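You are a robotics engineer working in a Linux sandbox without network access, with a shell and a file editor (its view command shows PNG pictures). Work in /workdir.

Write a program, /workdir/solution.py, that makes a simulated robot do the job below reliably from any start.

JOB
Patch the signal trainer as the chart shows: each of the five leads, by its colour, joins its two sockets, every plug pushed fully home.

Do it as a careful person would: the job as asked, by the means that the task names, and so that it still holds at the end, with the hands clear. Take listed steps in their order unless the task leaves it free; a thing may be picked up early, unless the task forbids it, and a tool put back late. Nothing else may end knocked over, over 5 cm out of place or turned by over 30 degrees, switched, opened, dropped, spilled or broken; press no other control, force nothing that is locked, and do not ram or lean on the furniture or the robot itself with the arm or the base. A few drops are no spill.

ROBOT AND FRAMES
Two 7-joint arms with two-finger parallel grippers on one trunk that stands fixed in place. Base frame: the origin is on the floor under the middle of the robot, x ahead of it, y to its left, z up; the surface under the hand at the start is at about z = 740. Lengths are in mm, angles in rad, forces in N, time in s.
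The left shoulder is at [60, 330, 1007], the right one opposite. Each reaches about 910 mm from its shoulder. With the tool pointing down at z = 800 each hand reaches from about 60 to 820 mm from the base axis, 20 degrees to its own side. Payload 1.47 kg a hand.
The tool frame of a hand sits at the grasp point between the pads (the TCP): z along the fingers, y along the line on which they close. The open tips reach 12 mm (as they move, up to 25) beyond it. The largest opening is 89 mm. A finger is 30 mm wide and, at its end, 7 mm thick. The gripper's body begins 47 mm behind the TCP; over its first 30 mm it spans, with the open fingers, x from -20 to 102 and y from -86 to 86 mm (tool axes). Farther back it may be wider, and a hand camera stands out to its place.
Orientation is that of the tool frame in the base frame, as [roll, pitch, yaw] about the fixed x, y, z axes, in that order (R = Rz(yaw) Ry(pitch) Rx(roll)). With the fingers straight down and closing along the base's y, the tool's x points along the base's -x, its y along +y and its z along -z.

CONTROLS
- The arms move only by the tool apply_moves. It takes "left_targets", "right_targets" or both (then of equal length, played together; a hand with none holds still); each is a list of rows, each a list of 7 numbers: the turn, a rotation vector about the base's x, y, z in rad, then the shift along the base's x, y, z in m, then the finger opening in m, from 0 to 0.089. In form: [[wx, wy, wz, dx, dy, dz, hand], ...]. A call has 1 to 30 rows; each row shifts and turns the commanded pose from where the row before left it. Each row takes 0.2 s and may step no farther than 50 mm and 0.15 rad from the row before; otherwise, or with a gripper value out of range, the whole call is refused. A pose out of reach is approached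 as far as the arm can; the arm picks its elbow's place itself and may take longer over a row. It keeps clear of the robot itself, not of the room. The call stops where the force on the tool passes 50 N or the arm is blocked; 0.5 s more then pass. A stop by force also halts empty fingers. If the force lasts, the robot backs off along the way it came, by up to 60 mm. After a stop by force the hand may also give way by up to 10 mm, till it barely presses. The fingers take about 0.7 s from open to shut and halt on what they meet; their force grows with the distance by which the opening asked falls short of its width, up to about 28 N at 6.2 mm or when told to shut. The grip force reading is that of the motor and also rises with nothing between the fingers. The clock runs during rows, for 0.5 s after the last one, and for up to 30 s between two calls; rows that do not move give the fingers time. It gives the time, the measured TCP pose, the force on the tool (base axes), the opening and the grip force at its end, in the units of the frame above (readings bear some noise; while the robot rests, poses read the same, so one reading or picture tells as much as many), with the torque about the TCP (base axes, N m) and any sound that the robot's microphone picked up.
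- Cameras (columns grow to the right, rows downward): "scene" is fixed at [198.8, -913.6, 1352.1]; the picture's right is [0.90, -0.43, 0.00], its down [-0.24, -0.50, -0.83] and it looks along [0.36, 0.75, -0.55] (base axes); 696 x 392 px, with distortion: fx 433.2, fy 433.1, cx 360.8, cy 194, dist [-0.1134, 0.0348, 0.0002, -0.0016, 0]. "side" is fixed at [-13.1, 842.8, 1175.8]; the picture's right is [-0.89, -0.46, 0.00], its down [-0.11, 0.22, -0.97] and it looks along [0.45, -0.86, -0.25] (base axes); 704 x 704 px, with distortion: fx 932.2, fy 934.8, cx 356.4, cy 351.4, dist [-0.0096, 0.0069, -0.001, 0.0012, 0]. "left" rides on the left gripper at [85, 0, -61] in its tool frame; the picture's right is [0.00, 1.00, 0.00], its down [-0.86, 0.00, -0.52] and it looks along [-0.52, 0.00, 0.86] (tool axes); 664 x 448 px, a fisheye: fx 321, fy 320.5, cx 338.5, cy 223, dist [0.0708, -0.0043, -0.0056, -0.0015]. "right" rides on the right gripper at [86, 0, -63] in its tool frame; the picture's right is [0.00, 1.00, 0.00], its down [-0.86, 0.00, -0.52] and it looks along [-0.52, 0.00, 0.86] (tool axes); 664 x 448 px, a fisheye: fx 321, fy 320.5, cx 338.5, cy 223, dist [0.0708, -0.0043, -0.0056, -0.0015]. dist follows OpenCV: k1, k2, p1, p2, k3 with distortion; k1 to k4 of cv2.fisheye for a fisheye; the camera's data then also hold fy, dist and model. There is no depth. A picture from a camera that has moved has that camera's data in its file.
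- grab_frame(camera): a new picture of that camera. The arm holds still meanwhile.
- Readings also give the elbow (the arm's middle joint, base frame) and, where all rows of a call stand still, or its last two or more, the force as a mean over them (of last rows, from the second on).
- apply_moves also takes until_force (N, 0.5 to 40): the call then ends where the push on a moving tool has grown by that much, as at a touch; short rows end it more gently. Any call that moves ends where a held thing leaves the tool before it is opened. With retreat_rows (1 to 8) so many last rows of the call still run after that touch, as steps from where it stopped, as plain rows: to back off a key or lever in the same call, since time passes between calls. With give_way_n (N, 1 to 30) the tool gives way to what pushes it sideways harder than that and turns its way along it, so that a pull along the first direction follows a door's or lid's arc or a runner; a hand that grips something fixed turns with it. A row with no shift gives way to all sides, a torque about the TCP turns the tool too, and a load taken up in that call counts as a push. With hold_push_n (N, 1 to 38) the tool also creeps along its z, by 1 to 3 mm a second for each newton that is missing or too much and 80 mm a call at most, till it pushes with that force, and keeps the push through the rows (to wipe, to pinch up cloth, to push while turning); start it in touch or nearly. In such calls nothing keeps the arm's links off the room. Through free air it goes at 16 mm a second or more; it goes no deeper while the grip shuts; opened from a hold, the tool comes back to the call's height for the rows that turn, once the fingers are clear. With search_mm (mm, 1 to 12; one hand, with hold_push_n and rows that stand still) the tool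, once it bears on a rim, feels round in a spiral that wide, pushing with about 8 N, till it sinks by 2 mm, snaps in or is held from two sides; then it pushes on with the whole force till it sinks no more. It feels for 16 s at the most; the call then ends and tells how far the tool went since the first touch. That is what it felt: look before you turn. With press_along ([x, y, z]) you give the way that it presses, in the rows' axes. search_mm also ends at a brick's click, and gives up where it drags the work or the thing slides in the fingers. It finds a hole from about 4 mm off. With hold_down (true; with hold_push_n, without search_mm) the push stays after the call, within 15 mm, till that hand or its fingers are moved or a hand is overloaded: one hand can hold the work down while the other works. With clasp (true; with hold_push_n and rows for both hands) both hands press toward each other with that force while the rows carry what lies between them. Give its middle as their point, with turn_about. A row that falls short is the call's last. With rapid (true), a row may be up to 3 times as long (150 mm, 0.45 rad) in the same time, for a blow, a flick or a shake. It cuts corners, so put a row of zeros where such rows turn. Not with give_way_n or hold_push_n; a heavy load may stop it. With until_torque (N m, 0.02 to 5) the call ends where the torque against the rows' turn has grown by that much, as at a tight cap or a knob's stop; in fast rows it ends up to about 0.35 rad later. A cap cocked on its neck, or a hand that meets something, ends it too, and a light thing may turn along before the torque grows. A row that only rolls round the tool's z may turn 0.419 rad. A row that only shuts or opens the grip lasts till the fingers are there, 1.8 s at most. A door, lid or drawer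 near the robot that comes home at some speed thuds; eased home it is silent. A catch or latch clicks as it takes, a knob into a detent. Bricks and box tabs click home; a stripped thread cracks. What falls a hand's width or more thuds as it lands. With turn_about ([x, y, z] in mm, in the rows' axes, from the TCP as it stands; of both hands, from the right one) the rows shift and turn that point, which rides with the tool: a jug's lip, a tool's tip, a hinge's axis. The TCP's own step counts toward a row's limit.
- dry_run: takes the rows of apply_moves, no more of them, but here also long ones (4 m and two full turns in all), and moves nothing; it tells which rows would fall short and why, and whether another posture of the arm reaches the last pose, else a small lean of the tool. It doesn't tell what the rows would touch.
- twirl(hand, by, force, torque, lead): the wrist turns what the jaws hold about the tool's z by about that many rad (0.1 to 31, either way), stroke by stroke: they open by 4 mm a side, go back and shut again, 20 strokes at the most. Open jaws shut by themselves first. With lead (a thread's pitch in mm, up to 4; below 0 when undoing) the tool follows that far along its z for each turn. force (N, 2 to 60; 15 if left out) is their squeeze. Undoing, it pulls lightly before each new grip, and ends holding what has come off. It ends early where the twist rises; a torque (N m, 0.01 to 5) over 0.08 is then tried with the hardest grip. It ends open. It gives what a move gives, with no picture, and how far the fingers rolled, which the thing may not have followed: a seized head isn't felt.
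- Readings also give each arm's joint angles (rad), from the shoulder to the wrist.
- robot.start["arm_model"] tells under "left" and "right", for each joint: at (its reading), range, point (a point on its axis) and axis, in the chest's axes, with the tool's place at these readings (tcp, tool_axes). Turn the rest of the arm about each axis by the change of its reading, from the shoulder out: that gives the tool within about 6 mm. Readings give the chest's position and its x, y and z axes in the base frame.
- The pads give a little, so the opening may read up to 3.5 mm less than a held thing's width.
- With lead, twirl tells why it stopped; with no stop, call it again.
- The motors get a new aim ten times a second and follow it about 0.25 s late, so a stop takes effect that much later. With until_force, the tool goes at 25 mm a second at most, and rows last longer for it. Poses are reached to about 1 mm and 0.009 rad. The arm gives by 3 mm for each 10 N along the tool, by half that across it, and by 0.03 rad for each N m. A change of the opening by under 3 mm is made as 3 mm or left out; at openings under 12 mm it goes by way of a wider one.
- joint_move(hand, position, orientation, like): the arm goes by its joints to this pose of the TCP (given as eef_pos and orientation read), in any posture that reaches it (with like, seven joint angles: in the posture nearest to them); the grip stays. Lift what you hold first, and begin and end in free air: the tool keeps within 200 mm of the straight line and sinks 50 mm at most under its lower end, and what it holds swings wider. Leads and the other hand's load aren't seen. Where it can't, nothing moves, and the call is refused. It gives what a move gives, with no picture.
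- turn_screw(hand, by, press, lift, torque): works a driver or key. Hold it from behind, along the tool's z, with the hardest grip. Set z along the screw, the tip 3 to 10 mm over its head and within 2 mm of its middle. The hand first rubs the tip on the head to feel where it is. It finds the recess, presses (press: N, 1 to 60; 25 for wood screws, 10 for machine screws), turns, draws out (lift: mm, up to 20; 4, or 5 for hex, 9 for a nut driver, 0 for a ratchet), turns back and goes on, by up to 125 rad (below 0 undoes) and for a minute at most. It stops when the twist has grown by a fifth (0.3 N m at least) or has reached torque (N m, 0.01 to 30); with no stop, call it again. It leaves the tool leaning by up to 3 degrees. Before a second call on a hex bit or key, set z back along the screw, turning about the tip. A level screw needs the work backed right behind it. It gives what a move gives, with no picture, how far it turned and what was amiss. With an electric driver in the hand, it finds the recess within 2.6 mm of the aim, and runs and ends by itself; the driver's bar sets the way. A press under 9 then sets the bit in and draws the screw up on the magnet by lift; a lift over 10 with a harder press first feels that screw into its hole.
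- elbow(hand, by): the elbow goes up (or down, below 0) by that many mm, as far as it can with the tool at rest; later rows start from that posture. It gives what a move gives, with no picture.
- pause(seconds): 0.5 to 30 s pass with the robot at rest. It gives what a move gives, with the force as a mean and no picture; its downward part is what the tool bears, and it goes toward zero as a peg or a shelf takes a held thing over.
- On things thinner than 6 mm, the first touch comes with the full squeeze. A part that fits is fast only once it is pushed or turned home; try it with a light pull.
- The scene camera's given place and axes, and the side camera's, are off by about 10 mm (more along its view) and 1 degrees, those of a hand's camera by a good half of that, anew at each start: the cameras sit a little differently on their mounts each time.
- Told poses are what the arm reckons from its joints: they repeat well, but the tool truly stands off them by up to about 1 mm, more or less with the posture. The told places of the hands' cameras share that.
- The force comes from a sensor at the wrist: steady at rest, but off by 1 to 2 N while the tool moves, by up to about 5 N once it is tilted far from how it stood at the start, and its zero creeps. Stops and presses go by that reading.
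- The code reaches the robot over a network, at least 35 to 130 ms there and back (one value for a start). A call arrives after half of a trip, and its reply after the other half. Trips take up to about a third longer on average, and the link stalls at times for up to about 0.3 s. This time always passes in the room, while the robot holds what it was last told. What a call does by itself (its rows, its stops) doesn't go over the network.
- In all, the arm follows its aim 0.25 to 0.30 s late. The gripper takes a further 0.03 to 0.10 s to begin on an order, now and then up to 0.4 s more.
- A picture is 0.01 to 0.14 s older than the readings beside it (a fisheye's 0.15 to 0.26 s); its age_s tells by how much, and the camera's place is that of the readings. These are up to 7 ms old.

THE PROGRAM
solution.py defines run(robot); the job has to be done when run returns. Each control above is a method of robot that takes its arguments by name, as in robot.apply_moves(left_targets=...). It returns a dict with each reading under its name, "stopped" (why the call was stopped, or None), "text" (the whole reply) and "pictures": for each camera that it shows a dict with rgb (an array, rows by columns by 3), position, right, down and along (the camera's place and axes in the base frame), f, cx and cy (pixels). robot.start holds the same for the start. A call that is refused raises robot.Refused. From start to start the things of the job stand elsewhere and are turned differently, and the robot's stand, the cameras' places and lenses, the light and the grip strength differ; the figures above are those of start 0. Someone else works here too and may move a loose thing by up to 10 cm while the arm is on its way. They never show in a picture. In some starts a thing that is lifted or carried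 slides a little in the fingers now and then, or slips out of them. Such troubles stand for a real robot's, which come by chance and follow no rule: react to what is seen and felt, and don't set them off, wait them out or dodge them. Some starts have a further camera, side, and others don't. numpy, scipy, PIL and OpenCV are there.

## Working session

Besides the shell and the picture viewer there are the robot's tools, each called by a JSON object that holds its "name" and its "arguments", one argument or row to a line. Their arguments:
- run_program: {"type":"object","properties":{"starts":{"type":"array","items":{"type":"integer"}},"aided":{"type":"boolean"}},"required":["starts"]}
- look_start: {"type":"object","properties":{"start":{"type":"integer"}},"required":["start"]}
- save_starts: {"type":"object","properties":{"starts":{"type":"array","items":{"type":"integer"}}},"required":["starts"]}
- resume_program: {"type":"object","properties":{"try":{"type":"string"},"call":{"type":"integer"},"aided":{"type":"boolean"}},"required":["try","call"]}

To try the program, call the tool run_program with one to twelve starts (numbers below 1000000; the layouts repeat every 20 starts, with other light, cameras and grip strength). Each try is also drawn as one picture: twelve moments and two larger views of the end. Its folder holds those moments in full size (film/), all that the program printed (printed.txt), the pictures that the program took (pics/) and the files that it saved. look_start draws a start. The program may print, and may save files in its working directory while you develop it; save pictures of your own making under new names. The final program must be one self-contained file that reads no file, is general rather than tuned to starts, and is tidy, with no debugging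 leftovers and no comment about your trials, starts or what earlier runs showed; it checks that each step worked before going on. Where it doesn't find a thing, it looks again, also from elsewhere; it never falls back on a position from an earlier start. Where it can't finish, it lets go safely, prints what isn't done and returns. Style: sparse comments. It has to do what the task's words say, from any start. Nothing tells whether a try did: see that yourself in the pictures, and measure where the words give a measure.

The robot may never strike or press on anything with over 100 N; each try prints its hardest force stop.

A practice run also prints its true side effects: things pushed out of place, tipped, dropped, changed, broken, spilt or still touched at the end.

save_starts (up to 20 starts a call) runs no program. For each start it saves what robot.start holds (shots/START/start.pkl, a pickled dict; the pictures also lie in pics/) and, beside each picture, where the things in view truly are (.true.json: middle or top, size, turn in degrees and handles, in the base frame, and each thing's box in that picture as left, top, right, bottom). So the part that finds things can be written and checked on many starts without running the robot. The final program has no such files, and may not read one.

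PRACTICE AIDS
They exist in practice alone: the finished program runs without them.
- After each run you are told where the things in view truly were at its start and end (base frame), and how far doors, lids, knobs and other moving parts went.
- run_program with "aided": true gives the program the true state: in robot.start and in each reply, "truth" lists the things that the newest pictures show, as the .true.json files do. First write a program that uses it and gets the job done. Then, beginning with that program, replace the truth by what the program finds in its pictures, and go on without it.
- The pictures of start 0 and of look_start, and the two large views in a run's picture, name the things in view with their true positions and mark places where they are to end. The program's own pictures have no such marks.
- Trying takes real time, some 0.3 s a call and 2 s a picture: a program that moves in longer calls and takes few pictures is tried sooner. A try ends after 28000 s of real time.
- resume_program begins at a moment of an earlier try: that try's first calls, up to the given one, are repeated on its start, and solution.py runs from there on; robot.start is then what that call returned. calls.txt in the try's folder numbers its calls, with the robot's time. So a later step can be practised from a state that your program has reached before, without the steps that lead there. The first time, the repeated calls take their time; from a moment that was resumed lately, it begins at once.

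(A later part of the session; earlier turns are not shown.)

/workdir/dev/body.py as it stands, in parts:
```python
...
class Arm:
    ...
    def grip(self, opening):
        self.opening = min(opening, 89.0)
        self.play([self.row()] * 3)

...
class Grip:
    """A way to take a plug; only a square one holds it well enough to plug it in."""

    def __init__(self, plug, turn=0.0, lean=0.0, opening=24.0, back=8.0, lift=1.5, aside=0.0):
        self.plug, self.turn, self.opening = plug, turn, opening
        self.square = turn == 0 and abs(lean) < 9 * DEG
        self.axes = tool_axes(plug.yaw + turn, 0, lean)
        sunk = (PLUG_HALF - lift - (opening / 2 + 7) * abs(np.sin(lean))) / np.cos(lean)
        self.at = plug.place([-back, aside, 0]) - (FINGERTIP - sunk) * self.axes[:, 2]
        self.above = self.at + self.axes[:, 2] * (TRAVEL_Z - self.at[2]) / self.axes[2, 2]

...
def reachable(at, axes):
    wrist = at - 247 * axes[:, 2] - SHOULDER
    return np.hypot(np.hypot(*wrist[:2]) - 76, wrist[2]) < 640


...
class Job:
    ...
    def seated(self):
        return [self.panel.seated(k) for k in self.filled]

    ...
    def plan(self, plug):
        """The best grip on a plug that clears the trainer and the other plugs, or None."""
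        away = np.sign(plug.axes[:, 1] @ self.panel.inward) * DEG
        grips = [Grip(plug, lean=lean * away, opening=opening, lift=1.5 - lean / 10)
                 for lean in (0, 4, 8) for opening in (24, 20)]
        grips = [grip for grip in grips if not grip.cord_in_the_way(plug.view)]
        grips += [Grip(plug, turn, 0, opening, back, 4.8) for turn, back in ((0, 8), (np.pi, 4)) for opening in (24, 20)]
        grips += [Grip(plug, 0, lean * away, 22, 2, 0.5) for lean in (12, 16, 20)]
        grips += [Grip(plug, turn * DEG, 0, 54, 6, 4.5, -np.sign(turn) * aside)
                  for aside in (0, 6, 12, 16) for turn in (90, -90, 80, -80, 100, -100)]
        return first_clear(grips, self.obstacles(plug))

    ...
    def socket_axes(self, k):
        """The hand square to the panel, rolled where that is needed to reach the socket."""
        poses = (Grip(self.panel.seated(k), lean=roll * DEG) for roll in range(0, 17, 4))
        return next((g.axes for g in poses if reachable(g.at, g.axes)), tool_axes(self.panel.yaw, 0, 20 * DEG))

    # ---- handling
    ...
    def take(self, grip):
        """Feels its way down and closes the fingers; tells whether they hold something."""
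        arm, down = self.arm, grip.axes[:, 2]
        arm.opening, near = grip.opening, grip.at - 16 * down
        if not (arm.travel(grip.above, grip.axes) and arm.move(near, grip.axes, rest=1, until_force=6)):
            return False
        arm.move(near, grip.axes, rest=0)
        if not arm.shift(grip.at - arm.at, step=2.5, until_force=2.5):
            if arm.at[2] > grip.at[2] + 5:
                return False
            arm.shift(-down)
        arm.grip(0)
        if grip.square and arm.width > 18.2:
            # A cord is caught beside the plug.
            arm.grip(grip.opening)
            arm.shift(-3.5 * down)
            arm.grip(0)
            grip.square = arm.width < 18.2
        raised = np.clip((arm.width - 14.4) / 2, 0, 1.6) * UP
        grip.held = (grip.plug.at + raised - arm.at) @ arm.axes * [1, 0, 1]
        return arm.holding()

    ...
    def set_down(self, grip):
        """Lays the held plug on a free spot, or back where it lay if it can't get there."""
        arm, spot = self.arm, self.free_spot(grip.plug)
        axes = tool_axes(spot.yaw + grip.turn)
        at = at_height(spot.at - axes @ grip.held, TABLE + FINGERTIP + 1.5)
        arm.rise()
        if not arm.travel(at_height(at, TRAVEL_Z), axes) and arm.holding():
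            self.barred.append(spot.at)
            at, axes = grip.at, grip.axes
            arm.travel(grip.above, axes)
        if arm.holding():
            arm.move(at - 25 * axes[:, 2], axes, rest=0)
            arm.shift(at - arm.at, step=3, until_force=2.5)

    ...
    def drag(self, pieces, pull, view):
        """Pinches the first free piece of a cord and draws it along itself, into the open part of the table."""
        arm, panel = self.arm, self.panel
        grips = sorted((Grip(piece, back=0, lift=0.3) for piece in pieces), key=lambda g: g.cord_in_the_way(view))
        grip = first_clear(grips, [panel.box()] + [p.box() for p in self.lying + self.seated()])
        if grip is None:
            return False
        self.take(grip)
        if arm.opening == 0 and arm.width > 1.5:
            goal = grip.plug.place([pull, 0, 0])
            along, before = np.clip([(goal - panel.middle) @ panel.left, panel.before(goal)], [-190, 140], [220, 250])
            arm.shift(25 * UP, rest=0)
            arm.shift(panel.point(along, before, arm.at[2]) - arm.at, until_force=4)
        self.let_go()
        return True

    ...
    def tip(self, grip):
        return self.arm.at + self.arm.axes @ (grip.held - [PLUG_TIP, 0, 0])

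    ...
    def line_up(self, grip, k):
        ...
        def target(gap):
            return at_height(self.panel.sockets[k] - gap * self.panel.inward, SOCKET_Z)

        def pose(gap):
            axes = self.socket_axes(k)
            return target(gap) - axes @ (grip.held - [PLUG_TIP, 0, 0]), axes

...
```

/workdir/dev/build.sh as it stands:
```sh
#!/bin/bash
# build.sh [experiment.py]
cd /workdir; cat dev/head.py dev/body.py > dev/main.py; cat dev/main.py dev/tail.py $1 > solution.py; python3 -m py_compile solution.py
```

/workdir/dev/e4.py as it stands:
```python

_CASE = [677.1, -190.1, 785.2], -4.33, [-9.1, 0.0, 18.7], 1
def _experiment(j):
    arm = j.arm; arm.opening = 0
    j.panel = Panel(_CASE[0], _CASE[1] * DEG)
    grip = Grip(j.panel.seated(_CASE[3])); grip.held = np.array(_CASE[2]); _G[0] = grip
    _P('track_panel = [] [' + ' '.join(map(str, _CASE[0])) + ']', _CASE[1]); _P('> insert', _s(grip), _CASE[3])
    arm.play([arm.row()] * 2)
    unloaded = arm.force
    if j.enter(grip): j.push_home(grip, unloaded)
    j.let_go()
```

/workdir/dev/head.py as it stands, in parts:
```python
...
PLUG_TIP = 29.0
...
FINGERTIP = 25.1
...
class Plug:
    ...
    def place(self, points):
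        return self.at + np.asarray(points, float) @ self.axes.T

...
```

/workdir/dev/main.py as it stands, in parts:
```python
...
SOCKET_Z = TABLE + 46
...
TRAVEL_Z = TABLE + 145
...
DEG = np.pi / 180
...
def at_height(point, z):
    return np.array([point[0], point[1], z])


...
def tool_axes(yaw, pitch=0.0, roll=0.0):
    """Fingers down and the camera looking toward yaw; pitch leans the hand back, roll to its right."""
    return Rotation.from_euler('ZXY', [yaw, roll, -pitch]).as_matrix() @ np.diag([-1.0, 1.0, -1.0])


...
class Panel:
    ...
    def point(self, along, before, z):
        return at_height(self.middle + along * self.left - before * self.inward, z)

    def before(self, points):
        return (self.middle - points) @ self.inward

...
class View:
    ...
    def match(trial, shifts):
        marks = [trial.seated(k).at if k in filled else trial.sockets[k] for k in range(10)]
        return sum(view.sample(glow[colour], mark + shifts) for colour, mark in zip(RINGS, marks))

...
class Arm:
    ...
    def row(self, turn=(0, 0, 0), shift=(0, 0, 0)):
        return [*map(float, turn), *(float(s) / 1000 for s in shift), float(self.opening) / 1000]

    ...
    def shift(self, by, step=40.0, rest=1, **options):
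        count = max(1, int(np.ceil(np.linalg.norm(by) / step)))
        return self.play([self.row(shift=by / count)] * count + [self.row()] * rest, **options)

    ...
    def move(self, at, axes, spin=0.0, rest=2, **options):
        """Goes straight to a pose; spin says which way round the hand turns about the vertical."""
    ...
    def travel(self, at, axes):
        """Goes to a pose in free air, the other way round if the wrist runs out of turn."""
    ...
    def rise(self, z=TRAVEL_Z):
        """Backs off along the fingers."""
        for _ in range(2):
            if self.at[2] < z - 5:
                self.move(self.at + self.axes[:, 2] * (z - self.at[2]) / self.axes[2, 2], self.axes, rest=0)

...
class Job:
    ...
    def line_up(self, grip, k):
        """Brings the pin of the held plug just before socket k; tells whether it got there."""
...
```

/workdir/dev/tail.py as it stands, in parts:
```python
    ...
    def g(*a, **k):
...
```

```bash
cd /workdir/dev; cat > row.py <<'EOF'
import sys,numpy as np
# row.py < lines "name x,y x,y ... | trainer x,y": plugs in the order red red blue blue yellow yellow green green white white
K=np.array([1,7,2,8,4,5,6,9,10,11])
for l in sys.stdin:
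    if not l.strip(): continue
    name,*p=l.split(); p=np.array([q.split(',') for q in p],float); t=p[10]; p=p[:10]
    A=np.c_[np.ones(10),K-5.5]; c=np.linalg.lstsq(A,p,rcond=None)[0]; u=c[1]/np.linalg.norm(c[1]); n=np.array([-u[1],u[0]])
    r=p-A@c; print(name,'pitch %.2f'%np.linalg.norm(c[1]),'row-to-trainer %.1f, along %.1f'%((t-c[0])@n,(t-c[0])@u),'depth resid',(r@n).round(1),'max along',np.abs(r@u).max().round(1))
EOF
python3 row.py <<'EOF'
240 548,-123 575,-331 553,-158 580,-366 562,-227 566,-262 571,-297 584,-401 589,-435 593,-470 633,-271
243 652,-88 671,-297 655,-122 674,-331 661,-192 664,-227 668,-262 677,-366 681,-401 684,-436 731,-238
247 544,-189 565,-398 548,-224 569,-432 555,-293 558,-328 562,-363 572,-467 576,-502 580,-537 625,-339
253 566,-41 563,-251 565,-76 563,-286 564,-146 564,-181 564,-216 562,-321 562,-356 561,-391 629,-199
256 645,-201 636,-410 644,-236 634,-445 641,-306 639,-341 637,-375 633,-480 631,-515 629,-550 703,-361
257 537,-105 516,-314 533,-139 513,-348 527,-209 523,-244 520,-279 510,-383 506,-418 503,-453 586,-268
258 581,-48 591,-258 583,-83 592,-293 586,-153 588,-188 589,-223 594,-328 595,-363 597,-398 653,-203
259 495,-46 535,-253 502,-81 541,-287 515,-149 522,-184 528,-218 548,-321 555,-356 561,-390 589,-189
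EOF
python3 sum.py $(cd ../runs; ls -d 025_*) | grep -vE "s1 .*[0-9] take F[0-9]+ snap [-0-9.]+$"; grep -n -B14 -A12 "passed\|blocked" ../runs/025_start240/log.txt | cut -c1-330
```

```text
240 pitch 34.98 row-to-trainer 65.0, along 0.1 depth resid [-0.3 -0.2  0.2  0.3  0.3 -0.3  0.2 -0.3  0.3 -0.2] max along 0.4
243 pitch 34.97 row-to-trainer 65.2, along -0.4 depth resid [ 0.3  0.   0.2 -0.1 -0.3 -0.5  0.2 -0.4  0.4  0.2] max along 0.5
247 pitch 34.96 row-to-trainer 65.3, along 0.1 depth resid [-0.1 -0.4  0.3  0.1  0.3 -0.3  0.1 -0.4  0.   0.4] max along 0.4
253 pitch 35.00 row-to-trainer 65.2, along -0.3 depth resid [ 0.3 -0.1 -0.3  0.4 -0.4  0.   0.5 -0.2  0.2 -0.3] max along 0.0
256 pitch 34.91 row-to-trainer 64.9, along 0.0 depth resid [-0.4  0.2  0.2 -0.2  0.4  0.  -0.4  0.4  0.  -0.3] max along 0.4
257 pitch 34.98 row-to-trainer 64.8, along 0.4 depth resid [ 0.3 -0.4 -0.4 -0.1  0.4 -0.2  0.2  0.3 -0.3  0.1] max along 0.5
258 pitch 35.03 row-to-trainer 64.7, along 0.4 depth resid [-0.3  0.3  0.1 -0.3 -0.   0.4 -0.1  0.2 -0.4  0.1] max along 0.0
259 pitch 35.02 row-to-trainer 65.2, along 0.3 depth resid [-0.2  0.1  0.1 -0.4  0.1  0.3 -0.2  0.1  0.3 -0.2] max along 0.5
== 025_start240
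p12 c48 s1  blue[506.1 -98.9 ]@72/0.91 2 take NSQ turn-90 z769.6 w26.0 setdown
p20 c100 s1  red[ 500.1 -435.7 ]@-86/0.93 7 take search BLOCKED F12 snap -0.5
p50 c268 s1  yellow[413.3 -2.7 ]@81/0.84 4 take search F16 snap 0.50
p67 c375 s0 > inspect -0.5 -0.5 0.50 0.50 0.00 0.00 0.00 0.00 0.00 0.50
p72 c385 s0 END {1, 2, 4, 5, 6, 7, 8, 9, 10, 11} {'red': 2, 'blue': 3, 'yellow': 2, 'green': 2, 'white
== 025_start243
p6 c15 s1  red[ 584.3 -329.7 ]@-102/0.89 7 take z769.9 F17 snap -0.5
p12 c51 s1  red[643.4 -31.4 ]@57/0.85 1 TAKE-FAIL NSQ turn-80 z769.6 w54.5 DRAG TAKE-FAIL z765.4 w3.2
p14 c71 s1  red[584.4 -90.5 ]@41/0.87 1 take NSQ turn-90 z769.6 w27.2 setdown
p22 c122 s1  blue[ 580.9 -436.6 ]@-87/0.90 8 take search F18 snap -0.5
p58 c324 s1  white[ 401.1 -403.6 ]@-94/0.95 11 take search F17 snap 0.00
p69 c394 s0 > inspect 0.00 0.00 1.00 1.00 0.50 0.50 0.50 0.50 -0.5 0.00
p74 c404 s0 END {1, 2, 4, 5, 6, 7, 8, 9, 10, 11} {'red': 4, 'blue': 2, 'yellow': 2, 'green': 2, 'white
== 025_start247
p6 c15 s1  red[ 520.9 -492.3 ]@-84/0.89 7 take lean4 z767.5 F9 snap -0.5
p67 c352 s0 > inspect 0.00 0.00 1.00 1.00 0.50 0.50 0.50 0.50 0.50 0.50
p72 c362 s0 END {1, 2, 4, 5, 6, 7, 8, 9, 10, 11} {'red': 2, 'blue': 2, 'yellow': 2, 'green': 2, 'white
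== 025_start253
p12 c48 s1  red[545.9 -80 ]@25/0.93 1 AIM-NONE DRAG TAKE-FAIL z765.4 w2.6
p14 c62 s1  red[ 475.4 -112.6 ]@22/0.92 1 take z769.9 search F12 snap 0.00
p20 c99 s1  green[ 527.3 -355.6 ]@-83/0.93 9 take NSQ lean20 z770.2 w15.7 setdown
p28 c148 s1  blue[497.4 -11.4 ]@63/0.97 2 take z769.9 F12 snap 0.00
p34 c180 s1  green[ 495.9 -331.1 ]@-76/0.95 9 take search F16 snap 0.00
p40 c214 s1  green[462.3 -47.1 ]@76/0.97 6 take lean4 z767.3 F15 snap 0.00
p52 c286 s1  yellow[378.4 -30.8 ]@51/0.89 4 take search F8 snap 0.50
p69 c384 s0 > inspect 0.00 0.00 1.00 1.00 0.50 0.50 0.50 0.50 0.50 1.00
p74 c394 s0 END {1, 2, 4, 5, 6, 7, 8, 9, 10, 11} {'red': 3, 'blue': 2, 'yellow': 2, 'green': 3, 'white
== 025_start256
p6 c15 s1  blue[ 553.9 -545 ]@-96/0.91 8 take search F14 snap -0.5
p12 c53 s1  blue[ 638.1 -192.2 ]@54/0.95 2 AIM-NONE DRAG TAKE-FAIL z765.4 w2.9
p67 c369 s0 > inspect 0.00 0.00 1.00 1.00 0.50 0.50 0.50 0.50 0.50 1.00
p72 c379 s0 END {1, 2, 4, 5, 6, 7, 8, 9, 10, 11} {'red': 2, 'blue': 3, 'yellow': 2, 'green': 2, 'white
== 025_start257
p66 c354 s0 > inspect 0.00 0.00 1.00 0.50 0.00 0.50 0.00 0.00 0.00 0.50
p71 c364 s0 END {1, 2, 4, 5, 6, 7, 8, 9, 10, 11} {'red': 2, 'blue': 2, 'yellow': 2, 'green': 2, 'white
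== 025_start258
p8 c20 s3  blue[ 562.5 -353.8 ]@-85/0.94 8 take NSQ lean20 z770.2 w15.5 setdown
p16 c69 s1  red[501 -77.2 ]@66/0.92 1 take z769.9 search F15 snap 0.00
p29 c137 s2  blue[538.5 -18.7 ]@68/0.74 2 take NSQ lean12 z768.8 w15.5 setdown
p33 c158 s3  blue[507 -8.5 ]@78/0.90 2 take z769.9 F19 snap 0.50
p45 c228 s1  yellow[452.3 -6.9 ]@57/0.82 4 take w17.2 F10 snap 0.00
p65 c333 s3  white[ 313.5 -409.2 ]@-93/0.91 11 take F15 snap 1.00
p76 c400 s0 > inspect 0.00 0.00 1.50 0.50 0.50 0.50 0.50 0.50 1.00 0.50
p81 c410 s0 END {1, 2, 4, 5, 6, 7, 8, 9, 10, 11} {'red': 2, 'blue': 4, 'yellow': 2, 'green': 2, 'white
== 025_start259
p6 c15 s1  red[ 506.3 -307 ]@-91/0.91 7 take z769.9 F9 snap -0.5
p12 c46 s1  red[506.8 14.2 ]@68/0.90 1 take NSQ lean20 z770.2 w15.6 setdown
p26 c132 s1  blue[519.7 -66.9 ]@68/0.93 2 take NSQ lean20 z770.2 w15.2 setdown
p28 c160 s1  blue[523 -67.5 ]@47/0.88 2 AIM-NONE DRAG TAKE-FAIL z765.4 w0.0
p30 c174 s1  blue[523.2 -67.8 ]@47/0.91 2 AIM-NONE DRAG TAKE-FAIL z765.4 w2.9
p33 c191 s2  blue[ 472.6 -109.5 ]@44/0.95 2 take F12 snap -0.5
p39 c225 s1  green[ 428.2 -405.8 ]@-91/0.93 9 take search F16 snap 0.00
p46 c264 s2  green[429.8 -60.1 ]@79/0.68 6 TAKE-FAIL z769.9 w24.4 DRAG TAKE-FAIL z765.4 w2.3
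p48 c285 s1  green[ 404.7 -117.5 ]@68/0.82 6 take z769.9 LEFT(w14.4) LINEUP-FAIL setdown
p56 c343 s1  yellow[ 374.2 -414.9 ]@-90/0.93 5 take search F14 snap 0.00
p68 c410 s1  white[ 335.7 -400.7 ]@-85/0.98 11 take search F13 snap 1.00
p79 c484 s0 > inspect 0.50 -0.5 1.00 1.00 0.50 1.00 0.50 0.50 0.50 0.00
p84 c494 s0 END {1, 2, 4, 5, 6, 7, 8, 9, 10, 11} {'red': 3, 'blue': 5, 'yellow': 2, 'green': 4, 'white
204-       #118 t221 r n2 [ 542.5 -334.5  804.1] F [-0.2  0.   0. ] w 14.4 J [-1.   1.  -2.8]  
205-     < line_up = True  
206-     > enter  Grip(sq=True,turn=0,lean=0,w=24,z=766.6,held=[-8.3 -0.  19. ])
207-       #119 t223 r n8 [ 546.1 -333.8  804.3] F [-0.6  0.2  0.3] w 14.4 J [-1.   1.  -2.8] {'until_force': 7} stopped in row 6 (right hand): the force on the tool changed by as much as was asked; the commanded pose now lies on the row's line, as far along as the tool got
208-       #120 t226 r n3 [ 557.2 -332.1  806.1] F [-6.1 -1.1  1.3] w 14.4 J [-0.9  1.  -2.8] {'hold_push_n': 9, 'search_mm': 5} the right tool went since the first touch: [11.1, 1.6, 1.6] | stopped in row 3 (right hand): it sank and bears again, or is held from two sides; the commanded pose is now the measured one
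209-     < enter = True  
210-     > push_home  Grip(sq=True,turn=0,lean=0,w=24,z=766.6,held=[-8.3 -0.  19. ]) [-0.2  0.   0. ]
211-       #121 t227 r n2 [ 557.2 -332.1  806.1] F [-5.  -1.1  1.4] w 14.4 J [-0.9  1.  -2.8]  
212-       #122 t228 r n3 [ 557.3 -332.2  806.2] F [-10.5  -0.8   3.9] w 14.4 J [-0.9  1.  -2.8]  
213-       #123 t230 r n7 [ 558.5 -332.2  805.8] F [-11.   -0.6   2.5] w 14.4 J [-0.9  0.9 -2.8]  
214-       #124 t232 r n7 [ 559.4 -332.2  806. ] F [-12.3  -1.3   1.6] w 14.4 J [-0.9  1.  -2.8]  
215-       #125 t234 r n7 [ 560.7 -332.   805.7] F [-8.  -0.8 -1.8] w 14.4 J [-0.9  1.  -2.8]  
216-       #126 t235 r n3 [ 560.7 -332.   805.7] F [-12.4  -2.1   1.5] w 14.4 J [-0.9  1.  -2.8]  
217-       #127 t238 r n7 [ 562.7 -331.5  805.8] F [-11.2  -1.6   1.2] w 14.4 J [-0.9  1.  -2.8]  heard: snap
218:       #128 t239 r n7 [ 563.4 -330.5  806.5] F [-1.9 -0.8  0.1] w 14.4 J [-0.8  0.9 -2.8]  stops so far: 1, the hardest at 50 N | stopped in row 6 (right hand): the force on the tool passed its limit at 50 N (the readings are from after the stop); the commanded pose is now the measured one
219-       #129 t240 r n3 [ 563.4 -330.5  806.5] F [-6.6 -0.2  2.1] w 14.4 J [-0.8  0.9 -2.8]  stops so far: 1, the hardest at 50 N
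220-       #130 t241 r n2 [ 563.3 -330.5  806.4] F [-3.3 -0.5  3.9] w 14.4 J [-0.8  0.9 -2.8]  stops so far: 1, the hardest at 50 N
221-     < push_home = None True 
222-     #131 t243 r n3 [ 563.3 -330.4  806.5] F [-0.6 -0.1  0.1] w 24.4 J [-0.8  0.9 -2.8]  stops so far: 1, the hardest at 50 N
223-     #132 t244 r n2 [ 565.6 -327.6  882.7] F [-0.4 -0.4  0.1] w 24.4 J [-0.9  1.1 -2.9]  stops so far: 1, the hardest at 50 N
224-     > secure  7 True
225-       #133 t245 r n2 [ 565.8 -326.9  882.8] F [-0.5  0.   0.1] w 24.4 J [-0.9  1.1 -2.9]  stops so far: 1, the hardest at 50 N
226-       #134 PIC 25 secure
227-       < track_panel = [2, 3, 4, 5, 9, 10, 11, 0, 1, 6] [ 576.2 -277.6  786.2] 7.36  
228-       < standing_proud 7 = -0.50  
229-     < secure = None  
230-   < insert = None  
```

```bash
cd /workdir/dev; grep -n "track_panel\|PIC" ../runs/025_start240/log.txt | head -12 | cut -c1-200; cat > x8.py <<'EOF'

def _experiment(j):
    arm = j.arm
    j.panel = Panel(_CASE[0], _CASE[1] * DEG); panel = j.panel
    arm.opening = 14.4
    for roll, pitch in ((0, 0), (4, 0), (8, 0), (-4, 0), (-8, 0), (-8, 4), (8, 4)):
        axes = tool_axes(panel.yaw, pitch * DEG, roll * DEG)
        def at(before): return panel.point(0, before, SOCKET_Z) - 19 * axes[:, 2]
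        if arm.at[2] > 850: arm.travel(at_height(at(40), TRAVEL_Z), axes)
        arm.move(at(28), axes, rest=3)
        arm.shift(18 * panel.inward, step=1, until_force=2.5)
        r = j.robot.pause(seconds=0.5)
        print(roll, pitch, 'plug-level point before ring plane %.1f' % panel.before(arm.at + 19 * arm.axes[:, 2]), r['right_mean force'], r['right_ft_torque'], bool(arm.stopped))
        if roll == 8 and pitch == 0: j.robot.grab_frame(camera='scene')
        arm.move(at(30), axes, rest=1)
    arm.rise()
EOF
```

```text
4:   #3 PIC 0 spot_panel
6:   #5 PIC 1 calibrate
8:   #7 PIC 2 calibrate
10:   #9 PIC 3 calibrate
12:   #11 PIC 4 calibrate
14:   #13 PIC 5 calibrate
20:   #15 PIC 6 survey
21:   < track_panel = [5, 8, 9, 10, 11, 4] [ 575.8 -278.1  786.2] 6.80  
29:     #18 PIC 7 aim
44:       #27 PIC 8 line_up
46:       #29 PIC 9 line_up
47:       < track_panel = [4, 2, 3, 5, 6, 8, 10, 11] [ 576.  -277.4  786.2] 7.47  
```

```bash
cd /workdir/dev; grep -n -B32 -A14 "left the tool" ../runs/025_start259/log.txt | cut -c1-300
```

```text
482-       #275 t505 r n4 [ 415.2 -113.2  780.6] F [0.9 0.1 1. ] w 24.4 J [0.2 0.4 2.6] {'until_force': 6} 
483-       #276 t506 r n1 [ 415.2 -113.2  781.5] F [0.9 0.1 0.8] w 24.4 J [0.2 0.4 2.6]  
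484-       #277 t508 r n8 [ 416.4 -112.8  768.2] F [0.9 0.3 1.8] w 24.4 J [0.2 0.3 2.6] {'until_force': 2.5} stopped in row 8 (right hand): the force on the tool changed by as much as was asked; the commanded pose now lies on the row's line, as far along as the tool got
485-       #278 t509 r n2 [ 416.3 -112.8  769.1] F [0.9 0.3 1.3] w 24.4 J [0.2 0.3 2.6]  
486-       #279 t511 r n3 [ 416.1 -113.   769. ] F [0.6 0.2 1.1] w 2.3 J [0.2 0.3 2.6]  
487-     < take = False Grip(sq=True,turn=0,lean=0,w=24.0,z=765.4,held=[ 0.4  0.  22. ]) 
488-     #280 t512 r n1 [ 415.3 -112.8  793.7] F [ 0.8 -0.3  0.8] w 2.3 J [0.2 0.4 2.6]  
489-     #281 t515 r n3 [ 387.  -170.9  794.2] F [0.8 0.5 0.5] w 2.3 J [0.1 0.3 2.4] {'until_force': 4} 
490-     #282 t516 r n3 [ 387.  -170.9  794.2] F [0.8 0.1 0.6] w 24.4 J [0.1 0.3 2.4]  
491-     #283 t518 r n3 [ 387.1 -170.7  884.6] F [1.1 0.1 0.6] w 24.4 J [0.1 0.3 2.3]  
492-   < drag = True  
493- < patch_one = None  
494- > survey 
495-   #284 t520 r n9 [ 410.7 -222.3 1039.9] F [0.2 0.  0.9] w 24.4 J [-0.   0.3  2.9]  
496-   #285 PIC 48 survey
497-   < track_panel = [0, 4, 7, 8, 9, 10, 11, 5] [ 532.6 -198.4  785.4] 10.68  
498- < survey = None [white[ 335.1 -399.4  747. ]@-84/0.98, white[305.2 -28.8 747. ]@95/0.98, yellow[ 374.5 -415.   747. ]@-90/0.91, yellow[371.9 -45.9 747. ]@91/0.90, green[ 404.7 -117.5  747. ]@68/0.82] 
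499- < choose = [green[ 404.7 -117.5  747. ]@68/0.82, 6]  
500- > patch_one  green[ 404.7 -117.5  747. ]@68/0.82 6
501-   > aim  green[ 404.7 -117.5  747. ]@68/0.82
502-     < plan = Grip(sq=True,turn=0,lean=0,w=24,z=769.9,held=None)  
503-     #286 t523 r n9 [ 402.2 -124.6  885.2] F [1.1 0.1 0.6] w 24.4 J [0.1 0.4 2.4]  
504-     #287 PIC 49 aim
505-     < plan = Grip(sq=True,turn=0,lean=0,w=24,z=769.9,held=None)  
506-   < aim = [green[ 404.7 -117.   747. ]@68/0.89, Grip(sq=True,turn=0,lean=0,w=24,z=769.9,held=None)]  
507-   > take  Grip(sq=True,turn=0,lean=0,w=24,z=769.9,held=None)
508-     #288 t525 r n3 [ 402.  -124.7  885.4] F [ 0.7 -0.1  0.8] w 24.4 J [0.1 0.4 2.4]  
509-     #289 t530 r n4 [ 401.4 -124.   785.5] F [0.8 0.  0.8] w 24.4 J [0.1 0.4 2.6] {'until_force': 6} 
510-     #290 t530 r n1 [ 401.  -124.8  785.7] F [0.9 0.  0.6] w 24.4 J [0.1 0.4 2.6]  
511-     #291 t533 r n8 [ 402.3 -124.7  769.7] F [ 0.9 -0.1  0.9] w 24.4 J [0.1 0.4 2.6] {'until_force': 2.5} 
512-     #292 t535 r n3 [ 402.4 -124.7  769.8] F [ 1.2 -0.1  0.9] w 14.0 J [0.1 0.4 2.6]  
513-   < take = True Grip(sq=True,turn=0,lean=0,w=24,z=769.9,held=[-8.   0.  22.8]) 
514:   #293 t538 r n2 [ 401.8 -124.8  829.9] F [ 0.6 -0.2  0.2] w 14.4 J [0.1 0.4 2.5] {'until_force': 6} stopped in row 2 (right hand): the held thing left the tool; the commanded pose is now the measured one
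515-   #294 t540 r n2 [ 405.4 -133.5  849.1] F [ 3.2  2.4 -1.4] w 14.0 J [0.1 0.4 2.4] {'until_force': 6} stopped in row 1 (right hand): the force on the tool changed by as much as was asked; the commanded pose now lies on the row's line, as far along as the tool got
516-   #295 t541 r n2 [ 415. -127.  843.] F [ 0.4 -0.2  0.7] w 14.4 J [0.1 0.4 2.5]  
517-   #296 t543 r n2 [ 415.6 -125.7  870.4] F [ 2.5  1.3 -1.4] w 15.2 J [0.1 0.4 2.4] {'until_force': 6} stopped in row 2 (right hand): the force on the tool changed by as much as was asked; the commanded pose now lies on the row's line, as far along as the tool got
518-   #297 t544 r n2 [ 426.7 -120.   864.1] F [ 0.6 -0.2  0.8] w 14.4 J [0.1 0.4 2.5]  
519-   #298 t546 r n1 [ 427.2 -119.6  882.2] F [ 2.1  1.4 -2.4] w 15.2 J [0.1 0.4 2.5] {'until_force': 6} stopped in row 1 (right hand): the force on the tool changed by as much as was asked; the commanded pose now lies on the row's line, as far along as the tool got
520-   #299 t547 r n2 [ 435.4 -114.3  872.9] F [ 0.5 -0.3  0.6] w 14.8 J [0.1 0.4 2.5]  
521-   > insert  Grip(sq=True,turn=0,lean=0,w=24,z=769.9,held=[-8.   0.  22.8]) 6
522-     > line_up  Grip(sq=True,turn=0,lean=0,w=24,z=769.9,held=[-8.   0.  22.8]) 6
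523-       #300 t550 r n10 [ 444.9 -139.2  874.2] F [ 1.2  2.7 -2.1] w 15.2 J [-1.1  1.5  2.6] {'until_force': 6} stopped in row 3 (right hand): the force on the tool changed by as much as was asked; the commanded pose now lies on the row's line, as far along as the tool got
524-       #301 t551 r n2 [ 451.  -129.   867.2] F [ 0.6 -0.1  0.8] w 14.8 J [-1.3  1.7  2.4]  
525-       #302 t553 r n8 [ 454.6 -144.4  868.5] F [0.4 2.  0.5] w 14.4 J [-1.2  1.7  2.5] {'until_force': 6} stopped in row 2 (right hand): the force on the tool changed by as much as was asked; the commanded pose now lies on the row's line, as far along as the tool got
526-       #303 t554 r n7 [ 455.9 -148.8  870.2] F [ 0.7 -0.4  0.3] w 14.4 J [-1.2  1.6  2.5] {'until_force': 6} stopped in row 1 (right hand): the force on the tool changed by as much as was asked; the commanded pose now lies on the row's line, as far along as the tool got
527-     < line_up = False  
528-     > set_down  Grip(sq=True,turn=0,lean=0,w=24,z=769.9,held=[-8.   0.  22.8])
```

```bash
cd /workdir/dev; sed -n '528,580p' ../runs/025_start259/log.txt | cut -c1-260; python3 lg.py 3 0.75 - 025_start259:46,47,48,49,50,51
```

```text
     > set_down  Grip(sq=True,turn=0,lean=0,w=24,z=769.9,held=[-8.   0.  22.8])
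       < free_spot = green[ 436.7 -133.   747. ]@68/0.00  
       #304 t555 r n1 [ 455.8 -147.7  884.9] F [0.5 0.1 0. ] w 14.4 J [-1.2  1.5  2.5] {'until_force': 6} 
       #305 t557 r n5 [ 433.4 -140.9  884.7] F [0.5 0.  0.4] w 14.4 J [-0.9  1.4  2.2] {'until_force': 6} 
       #306 t562 r n3 [ 434.4 -140.3  791.7] F [ 0.2 -0.2  0.3] w 14.4 J [-1.6  2.1  2. ] {'until_force': 6} 
       #307 t564 r n10 [ 433.  -139.8  770.5] F [ 0.1 -0.3  1.8] w 14.4 J [-1.6  2.1  2. ] {'until_force': 2.5} stopped in row 10 (right hand): the force on the tool changed by as much as was asked; the commanded pose now lies on the row's line, as far along a
     < set_down = None  
     #308 t566 r n3 [ 433.  -139.8  770.5] F [0.6 0.  0.7] w 24.4 J [-1.6  2.1  2. ]  
     #309 t567 r n3 [ 433.  -139.2  884.6] F [0.2 0.  0.6] w 24.4 J [-0.9  1.3  2.2]  
   < insert = None  
 < patch_one = None  
 > survey 
   #310 t570 r n9 [ 409.8 -222.5 1040.6] F [ 0.4 -0.2  1. ] w 24.4 J [-1.   1.1  2.6]  
   #311 PIC 50 survey
   < track_panel = [0, 4, 7, 8, 9, 10, 11, 5] [ 532.5 -198.3  785.4] 10.51  
 < survey = None [white[ 334.5 -399.5  747. ]@-85/0.99, white[304.6 -28.4 747. ]@94/0.99, yellow[ 374.  -415.2  747. ]@-90/0.92, yellow[371.7 -45.3 747. ]@91/0.90, green[ 433.9 -130.6  747. ]@53/0.83] 
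 < choose = [green[ 433.9 -130.6  747. ]@53/0.83, 6]  
 > patch_one  green[ 433.9 -130.6  747. ]@53/0.83 6
   > aim  green[ 433.9 -130.6  747. ]@53/0.83
     < plan = Grip(sq=True,turn=0,lean=0,w=24,z=766.6,held=None)  
     #312 t572 r n7 [ 429.7 -136.9  885.1] F [1.1 0.5 0.3] w 24.4 J [-0.9  1.4  2.4]  
     #313 PIC 51 aim
     < plan = Grip(sq=True,turn=0,lean=0,w=24,z=766.6,held=None)  
   < aim = [green[ 434.4 -130.   747. ]@53/0.89, Grip(sq=True,turn=0,lean=0,w=24,z=766.6,held=None)]  
   > take  Grip(sq=True,turn=0,lean=0,w=24,z=766.6,held=None)
     #314 t574 r n3 [ 429.6 -137.   885.1] F [0.7 0.  0.6] w 24.4 J [-0.9  1.4  2.4]  
     #315 t578 r n4 [ 429.7 -136.1  782.5] F [1.  0.  0.8] w 24.4 J [-1.6  2.1  2.3] {'until_force': 6} 
     #316 t579 r n1 [ 429.6 -136.   782.5] F [ 1.1 -0.1  0.7] w 24.4 J [-1.5  2.1  2.3]  
     #317 t582 r n8 [ 429.1 -136.7  766.2] F [ 0.8 -0.1  0.9] w 24.4 J [-1.6  2.1  2.2] {'until_force': 2.5} 
     #318 t583 r n3 [ 429.  -136.7  766.3] F [ 0.7 -0.1  0.9] w 14.4 J [-1.6  2.1  2.2]  
   < take = True Grip(sq=True,turn=0,lean=0,w=24,z=766.6,held=[-8.7 -0.  19.2]) 
   #319 t586 r n2 [ 429.7 -136.7  830.4] F [ 0.8 -0.2  0.5] w 14.4 J [-1.3  1.8  2.4] {'until_force': 6} 
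   #320 t589 r n2 [ 435.5 -168.3  884.7] F [0.8 0.2 0.2] w 14.4 J [-0.9  1.3  2.4] {'until_force': 6} 
   > insert  Grip(sq=True,turn=0,lean=0,w=24,z=766.6,held=[-8.7 -0.  19.2]) 6
     > line_up  Grip(sq=True,turn=0,lean=0,w=24,z=766.6,held=[-8.7 -0.  19.2]) 6
       #321 t593 r n8 [ 476.7 -227.   884.4] F [ 0.8 -0.1  0.6] w 14.4 J [-1.3  1.5  2.9] {'until_force': 6} 
       #322 PIC 52 line_up
       #323 t598 r n5 [ 476.6 -226.7  805.4] F [ 1.  -0.1  0.9] w 14.4 J [-1.7  1.9  2.7] {'until_force': 6} 
       #324 PIC 53 line_up
       < track_panel = [2, 10, 11, 0, 3, 4, 6] [ 531.9 -197.1  785.4] 10.61  
       #325 t600 r n4 [ 491.6 -222.   805.3] F [0.8 0.1 0.7] w 14.4 J [-1.7  2.   2.7] {'until_force': 6} 
       #326 PIC 54 line_up
       < track_panel = [2, 9, 10, 11, 0, 3, 4, 6] [ 531.5 -197.4  785.4] 10.63  
       #327 t601 r n2 [ 494.6 -221.9  805.2] F [ 0.5 -0.2  0.7] w 14.4 J [-1.7  2.   2.7]  
     < line_up = True  
     > enter  Grip(sq=True,turn=0,lean=0,w=24,z=766.6,held=[-8.7 -0.  19.2])
       #328 t603 r n8 [ 503.6 -221.1  805.8] F [-2.4 -2.7  2.4] w 14.4 J [-1.8  2.   2.7] {'until_force': 7} 
     < enter = True  
     > push_home  Grip(sq=True,turn=0,lean=0,w=24,z=766.6,held=[-8.7 -0.  19.2]) [ 0.5 -0.2  0.7]
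       #329 t604 r n4 [ 508.4 -219.9  805.3] F [-7.2 -3.2  4.9] w 14.4 J [-1.8  2.   2.7]  
       #330 t606 r n7 [ 510.2 -219.8  805. ] F [-5.8 -1.8  0.6] w 14.4 J [-1.8  2.   2.7]  
       #331 t608 r n3 [ 510.3 -219.8  805. ] F [-9.9 -2.4  3.8] w 14.4 J [-1.8  2.   2.7]  
       #332 t610 r n7 [ 512.7 -219.5  804.8] F [-6.1 -1.9 -1. ] w 14.4 J [-1.8  2.   2.7]  
```

View /workdir/view/a.png

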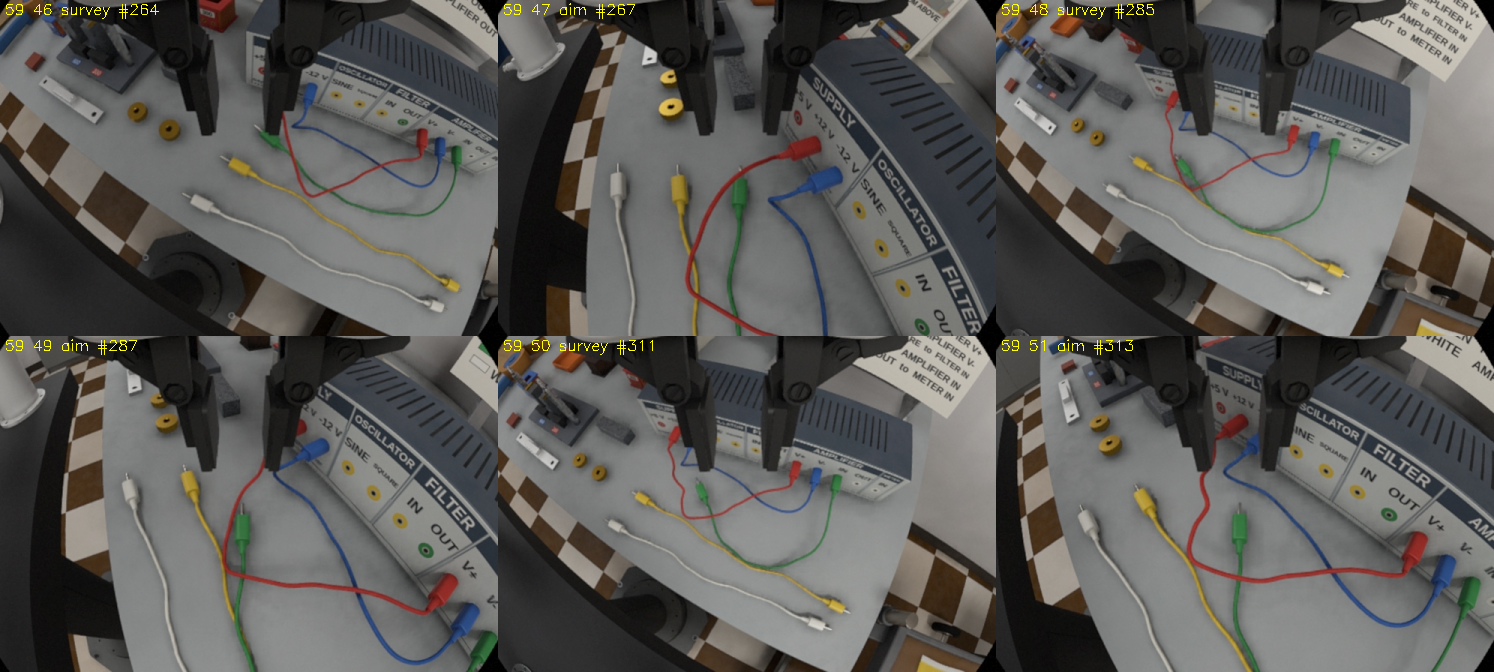

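```bash
cd /workdir/dev; (echo; echo "_CASE = [576.0, -277.4, 786.2], 7.4"; cat x8.py) > e4.py; ./build.sh dev/e4.py
```

```text
(no output)
```

{"name": "resume_program", "arguments": {
  "try": "025_start240",
  "call": 15
}}

```text
start 240: the program ran to its end; ended at 41 s after 13 calls; force stops 0; side effects: none; picture: runs/026_start240/film.png
truly, at the start (base frame, mm): red patch lead middle [484.0, -251.0, 743.0]; red patch plug middle [478.0, -64.0, 747.0], turned -32.0 degrees; red patch plug middle [499.0, -438.0, 747.0], turned -147.0 degrees; blue patch lead middle [503.0, -242.0, 744.0]; blue patch plug middle [512.0, -63.0, 747.0], turned -151.0 degrees; blue patch plug middle [463.0, -417.0, 747.0], turned -122.0 degrees; yellow patch lead middle [390.0, -175.0, 743.0]; yellow patch plug middle [415.0, 11.0, 747.0], turned 4.0 degrees; yellow patch plug middle [366.0, -362.0, 747.0], turned 155.0 degrees; green patch lead middle [408.0, -276.0, 743.0]; green patch plug middle [420.0, -89.0, 747.0], turned 138.0 degrees; green patch plug middle [401.0, -464.0, 747.0], turned 33.0 degrees; white patch lead middle [321.0, -231.0, 743.0]; white patch plug middle [330.0, -43.0, 747.0], turned 2.0 degrees; white patch plug middle [310.0, -419.0, 747.0], turned 171.0 degrees; signal trainer middle [631.0, -271.0, 795.0], turned -83.0 degrees
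truly, at the end (base frame, mm): red patch lead middle [484.0, -251.0, 743.0]; red patch plug middle [478.0, -64.0, 747.0], turned -32.0 degrees; red patch plug middle [499.0, -438.0, 747.0], turned -147.0 degrees; blue patch lead middle [503.0, -242.0, 744.0]; blue patch plug middle [512.0, -63.0, 747.0], turned -151.0 degrees; blue patch plug middle [463.0, -417.0, 747.0], turned -122.0 degrees; yellow patch lead middle [390.0, -175.0, 743.0]; yellow patch plug middle [415.0, 11.0, 747.0], turned 4.0 degrees; yellow patch plug middle [366.0, -362.0, 747.0], turned 155.0 degrees; green patch lead middle [408.0, -276.0, 743.0]; green patch plug middle [420.0, -89.0, 747.0], turned 138.0 degrees; green patch plug middle [401.0, -464.0, 747.0], turned 33.0 degrees; white patch lead middle [321.0, -231.0, 743.0]; white patch plug middle [330.0, -43.0, 747.0], turned 2.0 degrees; white patch plug middle [310.0, -419.0, 747.0], turned 171.0 degrees; signal trainer middle [631.0, -271.0, 795.0], turned -83.0 degrees
0 0 plug-level point before ring plane 15.6 [-0.11, -0.2, 0.12] [0.03, 0.0, 0.0] True
4 0 plug-level point before ring plane 18.5 [-0.21, -0.11, 0.07] [0.01, -0.01, -0.01] True
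8 0 plug-level point before ring plane 18.0 [-0.37, 0.06, 0.01] [0.0, -0.02, -0.01] True
EXCEPTION  File "solution.py", line 1043, in call
    a = j.arm; tag = [f.name for f in _tb.extract_stack() if f.name in vars(Job) and f.name != 'look_from'][-1]
                     ~~~~~~~~~~~~~~~~~~~~~~~~~~~~~~~~~~~~~~~~~~~~~~~~~~~~~~~~~~~~~~~~~~~~~~~~~~~~~~~~~~~~~~^^^^
IndexError: list index out of range

0 [0, 0, 0, 0, 0]
```

```bash
cd /workdir/dev; cp body.py body_025.py; cp head.py head_025.py; python3 - <<'EOF'
s=open('body.py').read()
def rep(a,b):
    global s
    assert s.count(a)==1,(a,s.count(a)); s=s.replace(a,b)
rep("back=8.0, lift=1.5, aside=0.0):","back=8.0, lift=2.2, aside=0.0):")
rep("""        self.axes = tool_axes(plug.yaw + turn, 0, lean)
""","""        # Leaning back keeps the gripper's body off the trainer's top edge.
        self.axes = tool_axes(plug.yaw + turn, 0 if turn else 4 * DEG, lean)
""")
rep("lift=1.5 - lean / 10)","lift=2.2 - lean / 10)")
rep("Grip(plug, 0, lean * away, 22, 2, 0.5)","Grip(plug, 0, lean * away, 22, 2, 1.1)")
rep("Grip(piece, back=0, lift=0.3)","Grip(piece, back=0, lift=1.1)")
rep("""        poses = (Grip(self.panel.seated(k), lean=roll * DEG) for roll in range(0, 17, 4))
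        return next((g.axes for g in poses if reachable(g.at, g.axes)), tool_axes(self.panel.yaw, 0, 20 * DEG))
""","""        poses = [Grip(self.panel.seated(k), lean=roll * DEG) for roll in range(0, 21, 4)]
        return next((g for g in poses if reachable(g.at, g.axes)), poses[-1]).axes
""")
rep("""        grip.held = (grip.plug.at + raised - arm.at) @ arm.axes * [1, 0, 1]
""","""        grip.held, grip.tip = (grip.plug.place([[0, 0, 0], [PLUG_TIP, 0, 0]]) + raised - arm.at) @ arm.axes * [1, 0, 1]
""")
rep("axes = tool_axes(spot.yaw + grip.turn)","axes = Grip(spot, grip.turn).axes")
rep("TABLE + FINGERTIP + 1.5)","TABLE + FINGERTIP + 2)")
rep("return self.arm.at + self.arm.axes @ (grip.held - [PLUG_TIP, 0, 0])","return self.arm.at + self.arm.axes @ grip.tip")
rep("return target(gap) - axes @ (grip.held - [PLUG_TIP, 0, 0]), axes","return target(gap) - axes @ grip.tip, axes")
open('body.py','w').write(s)
t=open('x8.py').read()
t=t.replace("        if roll == 8 and pitch == 0: j.robot.grab_frame(camera='scene')\n","").replace("((0, 0), (4, 0), (8, 0), (-4, 0), (-8, 0), (-8, 4), (8, 4))","((-4, 0), (-8, 0), (0, 4), (-4, 4), (-8, 4), (4, 4), (8, 4), (20, 4))")
open('x8.py','w').write(t)
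EOF
(echo; echo "_CASE = [576.0, -277.4, 786.2], 7.4"; cat x8.py) > e4.py; ./build.sh dev/e4.py
```

```text
(no output)
```

{"name": "resume_program", "arguments": {
  "try": "025_start240",
  "call": 15
}}

```text
start 240: the program ran to its end; ended at 80 s after 34 calls; force stops 0; side effects: none; picture: runs/027_start240/film.png
truly, at the start (base frame, mm): red patch lead middle [484.0, -251.0, 743.0]; red patch plug middle [478.0, -64.0, 747.0], turned -32.0 degrees; red patch plug middle [499.0, -438.0, 747.0], turned -147.0 degrees; blue patch lead middle [503.0, -242.0, 744.0]; blue patch plug middle [512.0, -63.0, 747.0], turned -151.0 degrees; blue patch plug middle [463.0, -417.0, 747.0], turned -122.0 degrees; yellow patch lead middle [390.0, -175.0, 743.0]; yellow patch plug middle [415.0, 11.0, 747.0], turned 4.0 degrees; yellow patch plug middle [366.0, -362.0, 747.0], turned 155.0 degrees; green patch lead middle [408.0, -276.0, 743.0]; green patch plug middle [420.0, -89.0, 747.0], turned 138.0 degrees; green patch plug middle [401.0, -464.0, 747.0], turned 33.0 degrees; white patch lead middle [321.0, -231.0, 743.0]; white patch plug middle [330.0, -43.0, 747.0], turned 2.0 degrees; white patch plug middle [310.0, -419.0, 747.0], turned 171.0 degrees; signal trainer middle [631.0, -271.0, 795.0], turned -83.0 degrees
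truly, at the end (base frame, mm): red patch lead middle [484.0, -251.0, 743.0]; red patch plug middle [478.0, -64.0, 747.0], turned -32.0 degrees; red patch plug middle [499.0, -438.0, 747.0], turned -147.0 degrees; blue patch lead middle [503.0, -242.0, 744.0]; blue patch plug middle [512.0, -63.0, 747.0], turned -151.0 degrees; blue patch plug middle [463.0, -417.0, 747.0], turned -122.0 degrees; yellow patch lead middle [390.0, -175.0, 743.0]; yellow patch plug middle [415.0, 11.0, 747.0], turned 4.0 degrees; yellow patch plug middle [366.0, -362.0, 747.0], turned 155.0 degrees; green patch lead middle [408.0, -276.0, 743.0]; green patch plug middle [420.0, -89.0, 747.0], turned 138.0 degrees; green patch plug middle [401.0, -464.0, 747.0], turned 33.0 degrees; white patch lead middle [321.0, -231.0, 743.0]; white patch plug middle [330.0, -43.0, 747.0], turned 2.0 degrees; white patch plug middle [310.0, -419.0, 747.0], turned 171.0 degrees; signal trainer middle [631.0, -271.0, 795.0], turned -83.0 degrees
-4 0 plug-level point before ring plane 17.3 [-0.19, -0.08, 0.07] [0.01, 0.0, 0.01] True
-8 0 plug-level point before ring plane 17.3 [-0.09, -0.24, 0.18] [0.06, 0.01, 0.0] True
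0 4 plug-level point before ring plane 15.2 [-0.26, 0.02, -0.06] [-0.02, 0.0, 0.0] True
-4 4 plug-level point before ring plane 15.3 [-0.11, 0.03, 0.01] [-0.01, 0.01, 0.0] True
-8 4 plug-level point before ring plane 15.2 [-0.21, -0.11, 0.02] [0.0, 0.0, 0.0] True
4 4 plug-level point before ring plane 15.3 [-0.18, 0.2, 0.12] [-0.03, 0.01, -0.01] True
8 4 plug-level point before ring plane 15.3 [-0.43, 0.24, -0.1] [-0.05, -0.04, -0.01] True
20 4 plug-level point before ring plane 15.2 [-0.37, 0.29, -0.03] [-0.07, -0.05, -0.02] True
0 [0, 0, 0, 0, 0]
```

```bash
cd /workdir/dev; cat > off.py <<'EOF'
import sys,re,glob,numpy as np
np.set_printoptions(precision=2,suppress=True)
A=[]
for pat in sys.argv[1:]:
  for d in sorted(glob.glob(f'/workdir/runs/{pat}_*')):
    st=0
    for l in open(d+'/log.txt'):
        l=l.strip()
        m=re.search(r'track_panel = .*\] \[(.*?)\] (-?[\d.]+)',l)
        if m: yaw=np.radians(float(m[2]))
        m=re.match(r'> line_up.*held=\[(.*?)\]\) (\d+)',l)
        if m: k=int(m[2]); held=m[1]
        m=re.match(r'#\d+ t.*?\[(.*?)\] F \[(.*?)\] w ([\d.]+) J \[(.*?)\]',l)
        if m: at=np.array(m[1].split(),float); F=np.array(m[2].split(),float)
        if l.startswith('> enter'): a0=at; F0=F; st=1; search=False
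        if 'search_mm' in l: search=True
        if l.startswith('< push_home') and st:
            s=np.array([-np.sin(yaw),np.cos(yaw),0]); D=at-a0+(F-F0)*-0.15; st=0
            A.append([k,search,D@s,D[2]])
            if search: print(d[-12:],k,held,np.array(A[-1][2:]))
A=np.array(A); print(len(A),'searches',A[:,1].sum(),'mean',A[:,2:].mean(0),'sd',A[:,2:].std(0))
for k in sorted(set(A[:,0])): B=A[A[:,0]==k]; print(int(k),len(B),int(B[:,1].sum()),B[:,2:].mean(0),B[:,2:].std(0))
EOF
python3 off.py 022 025
```

```text
022_start224 7 -8.1 -0.  18.7 [0.7  0.56]
022_start224 10 -8.5 -0.  19.4 [-0.47  1.77]
022_start226 7 -7.1  0.  23.2 [ 0.66 -0.32]
022_start228 1 -7.7  0.  19.6 [1.6 1.5]
022_start231 1 -9.1  0.  18.7 [ 1.8  -1.31]
025_start240 7 -8.3 -0.  19.  [1.33 1.71]
025_start240 4 -8.   0.  19.9 [0.26 1.97]
025_start243 8 -7.3 -0.  19.5 [-0.75  0.3 ]
025_start243 11 -8.1  0.  20.2 [-0.6  0.6]
025_start253 1 -7.6 -0.  24.3 [-0.63 -1.92]
025_start253 9 -8.2 -0.  20.1 [ 0.11 -0.23]
025_start253 4 -8.5  0.  19.3 [0.51 1.02]
025_start256 8 -7.9  0.  19.9 [0.24 3.35]
025_start258 1 -8.  -0.  23.2 [1.22 0.62]
025_start259 9 -8.   0.  19.7 [-0.75  2.11]
025_start259 5 -7.7  0.  18.8 [-0.99  1.25]
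025_start259 11 -8.   0.  19.4 [-0.72  3.  ]
200 searches 17.0 mean [-0.1  -0.05] sd [0.59 0.66]
1 20 4 [ 0.16 -0.21] [0.73 0.73]
2 20 0 [ 0.04 -0.07] [0.57 0.49]
4 20 2 [-0.09 -0.1 ] [0.65 0.66]
5 20 1 [-0.28 -0.22] [0.52 0.53]
6 20 0 [-0.02 -0.18] [0.54 0.52]
7 20 3 [-0.01  0.07] [0.62 0.5 ]
8 20 2 [-0.31  0.04] [0.53 0.88]
9 20 2 [-0.04  0.01] [0.36 0.64]
10 20 1 [-0.07 -0.09] [0.53 0.61]
11 20 2 [-0.37  0.27] [0.53 0.79]
```

```bash
cd /workdir/dev; ./build.sh
```

```text
(no output)
```

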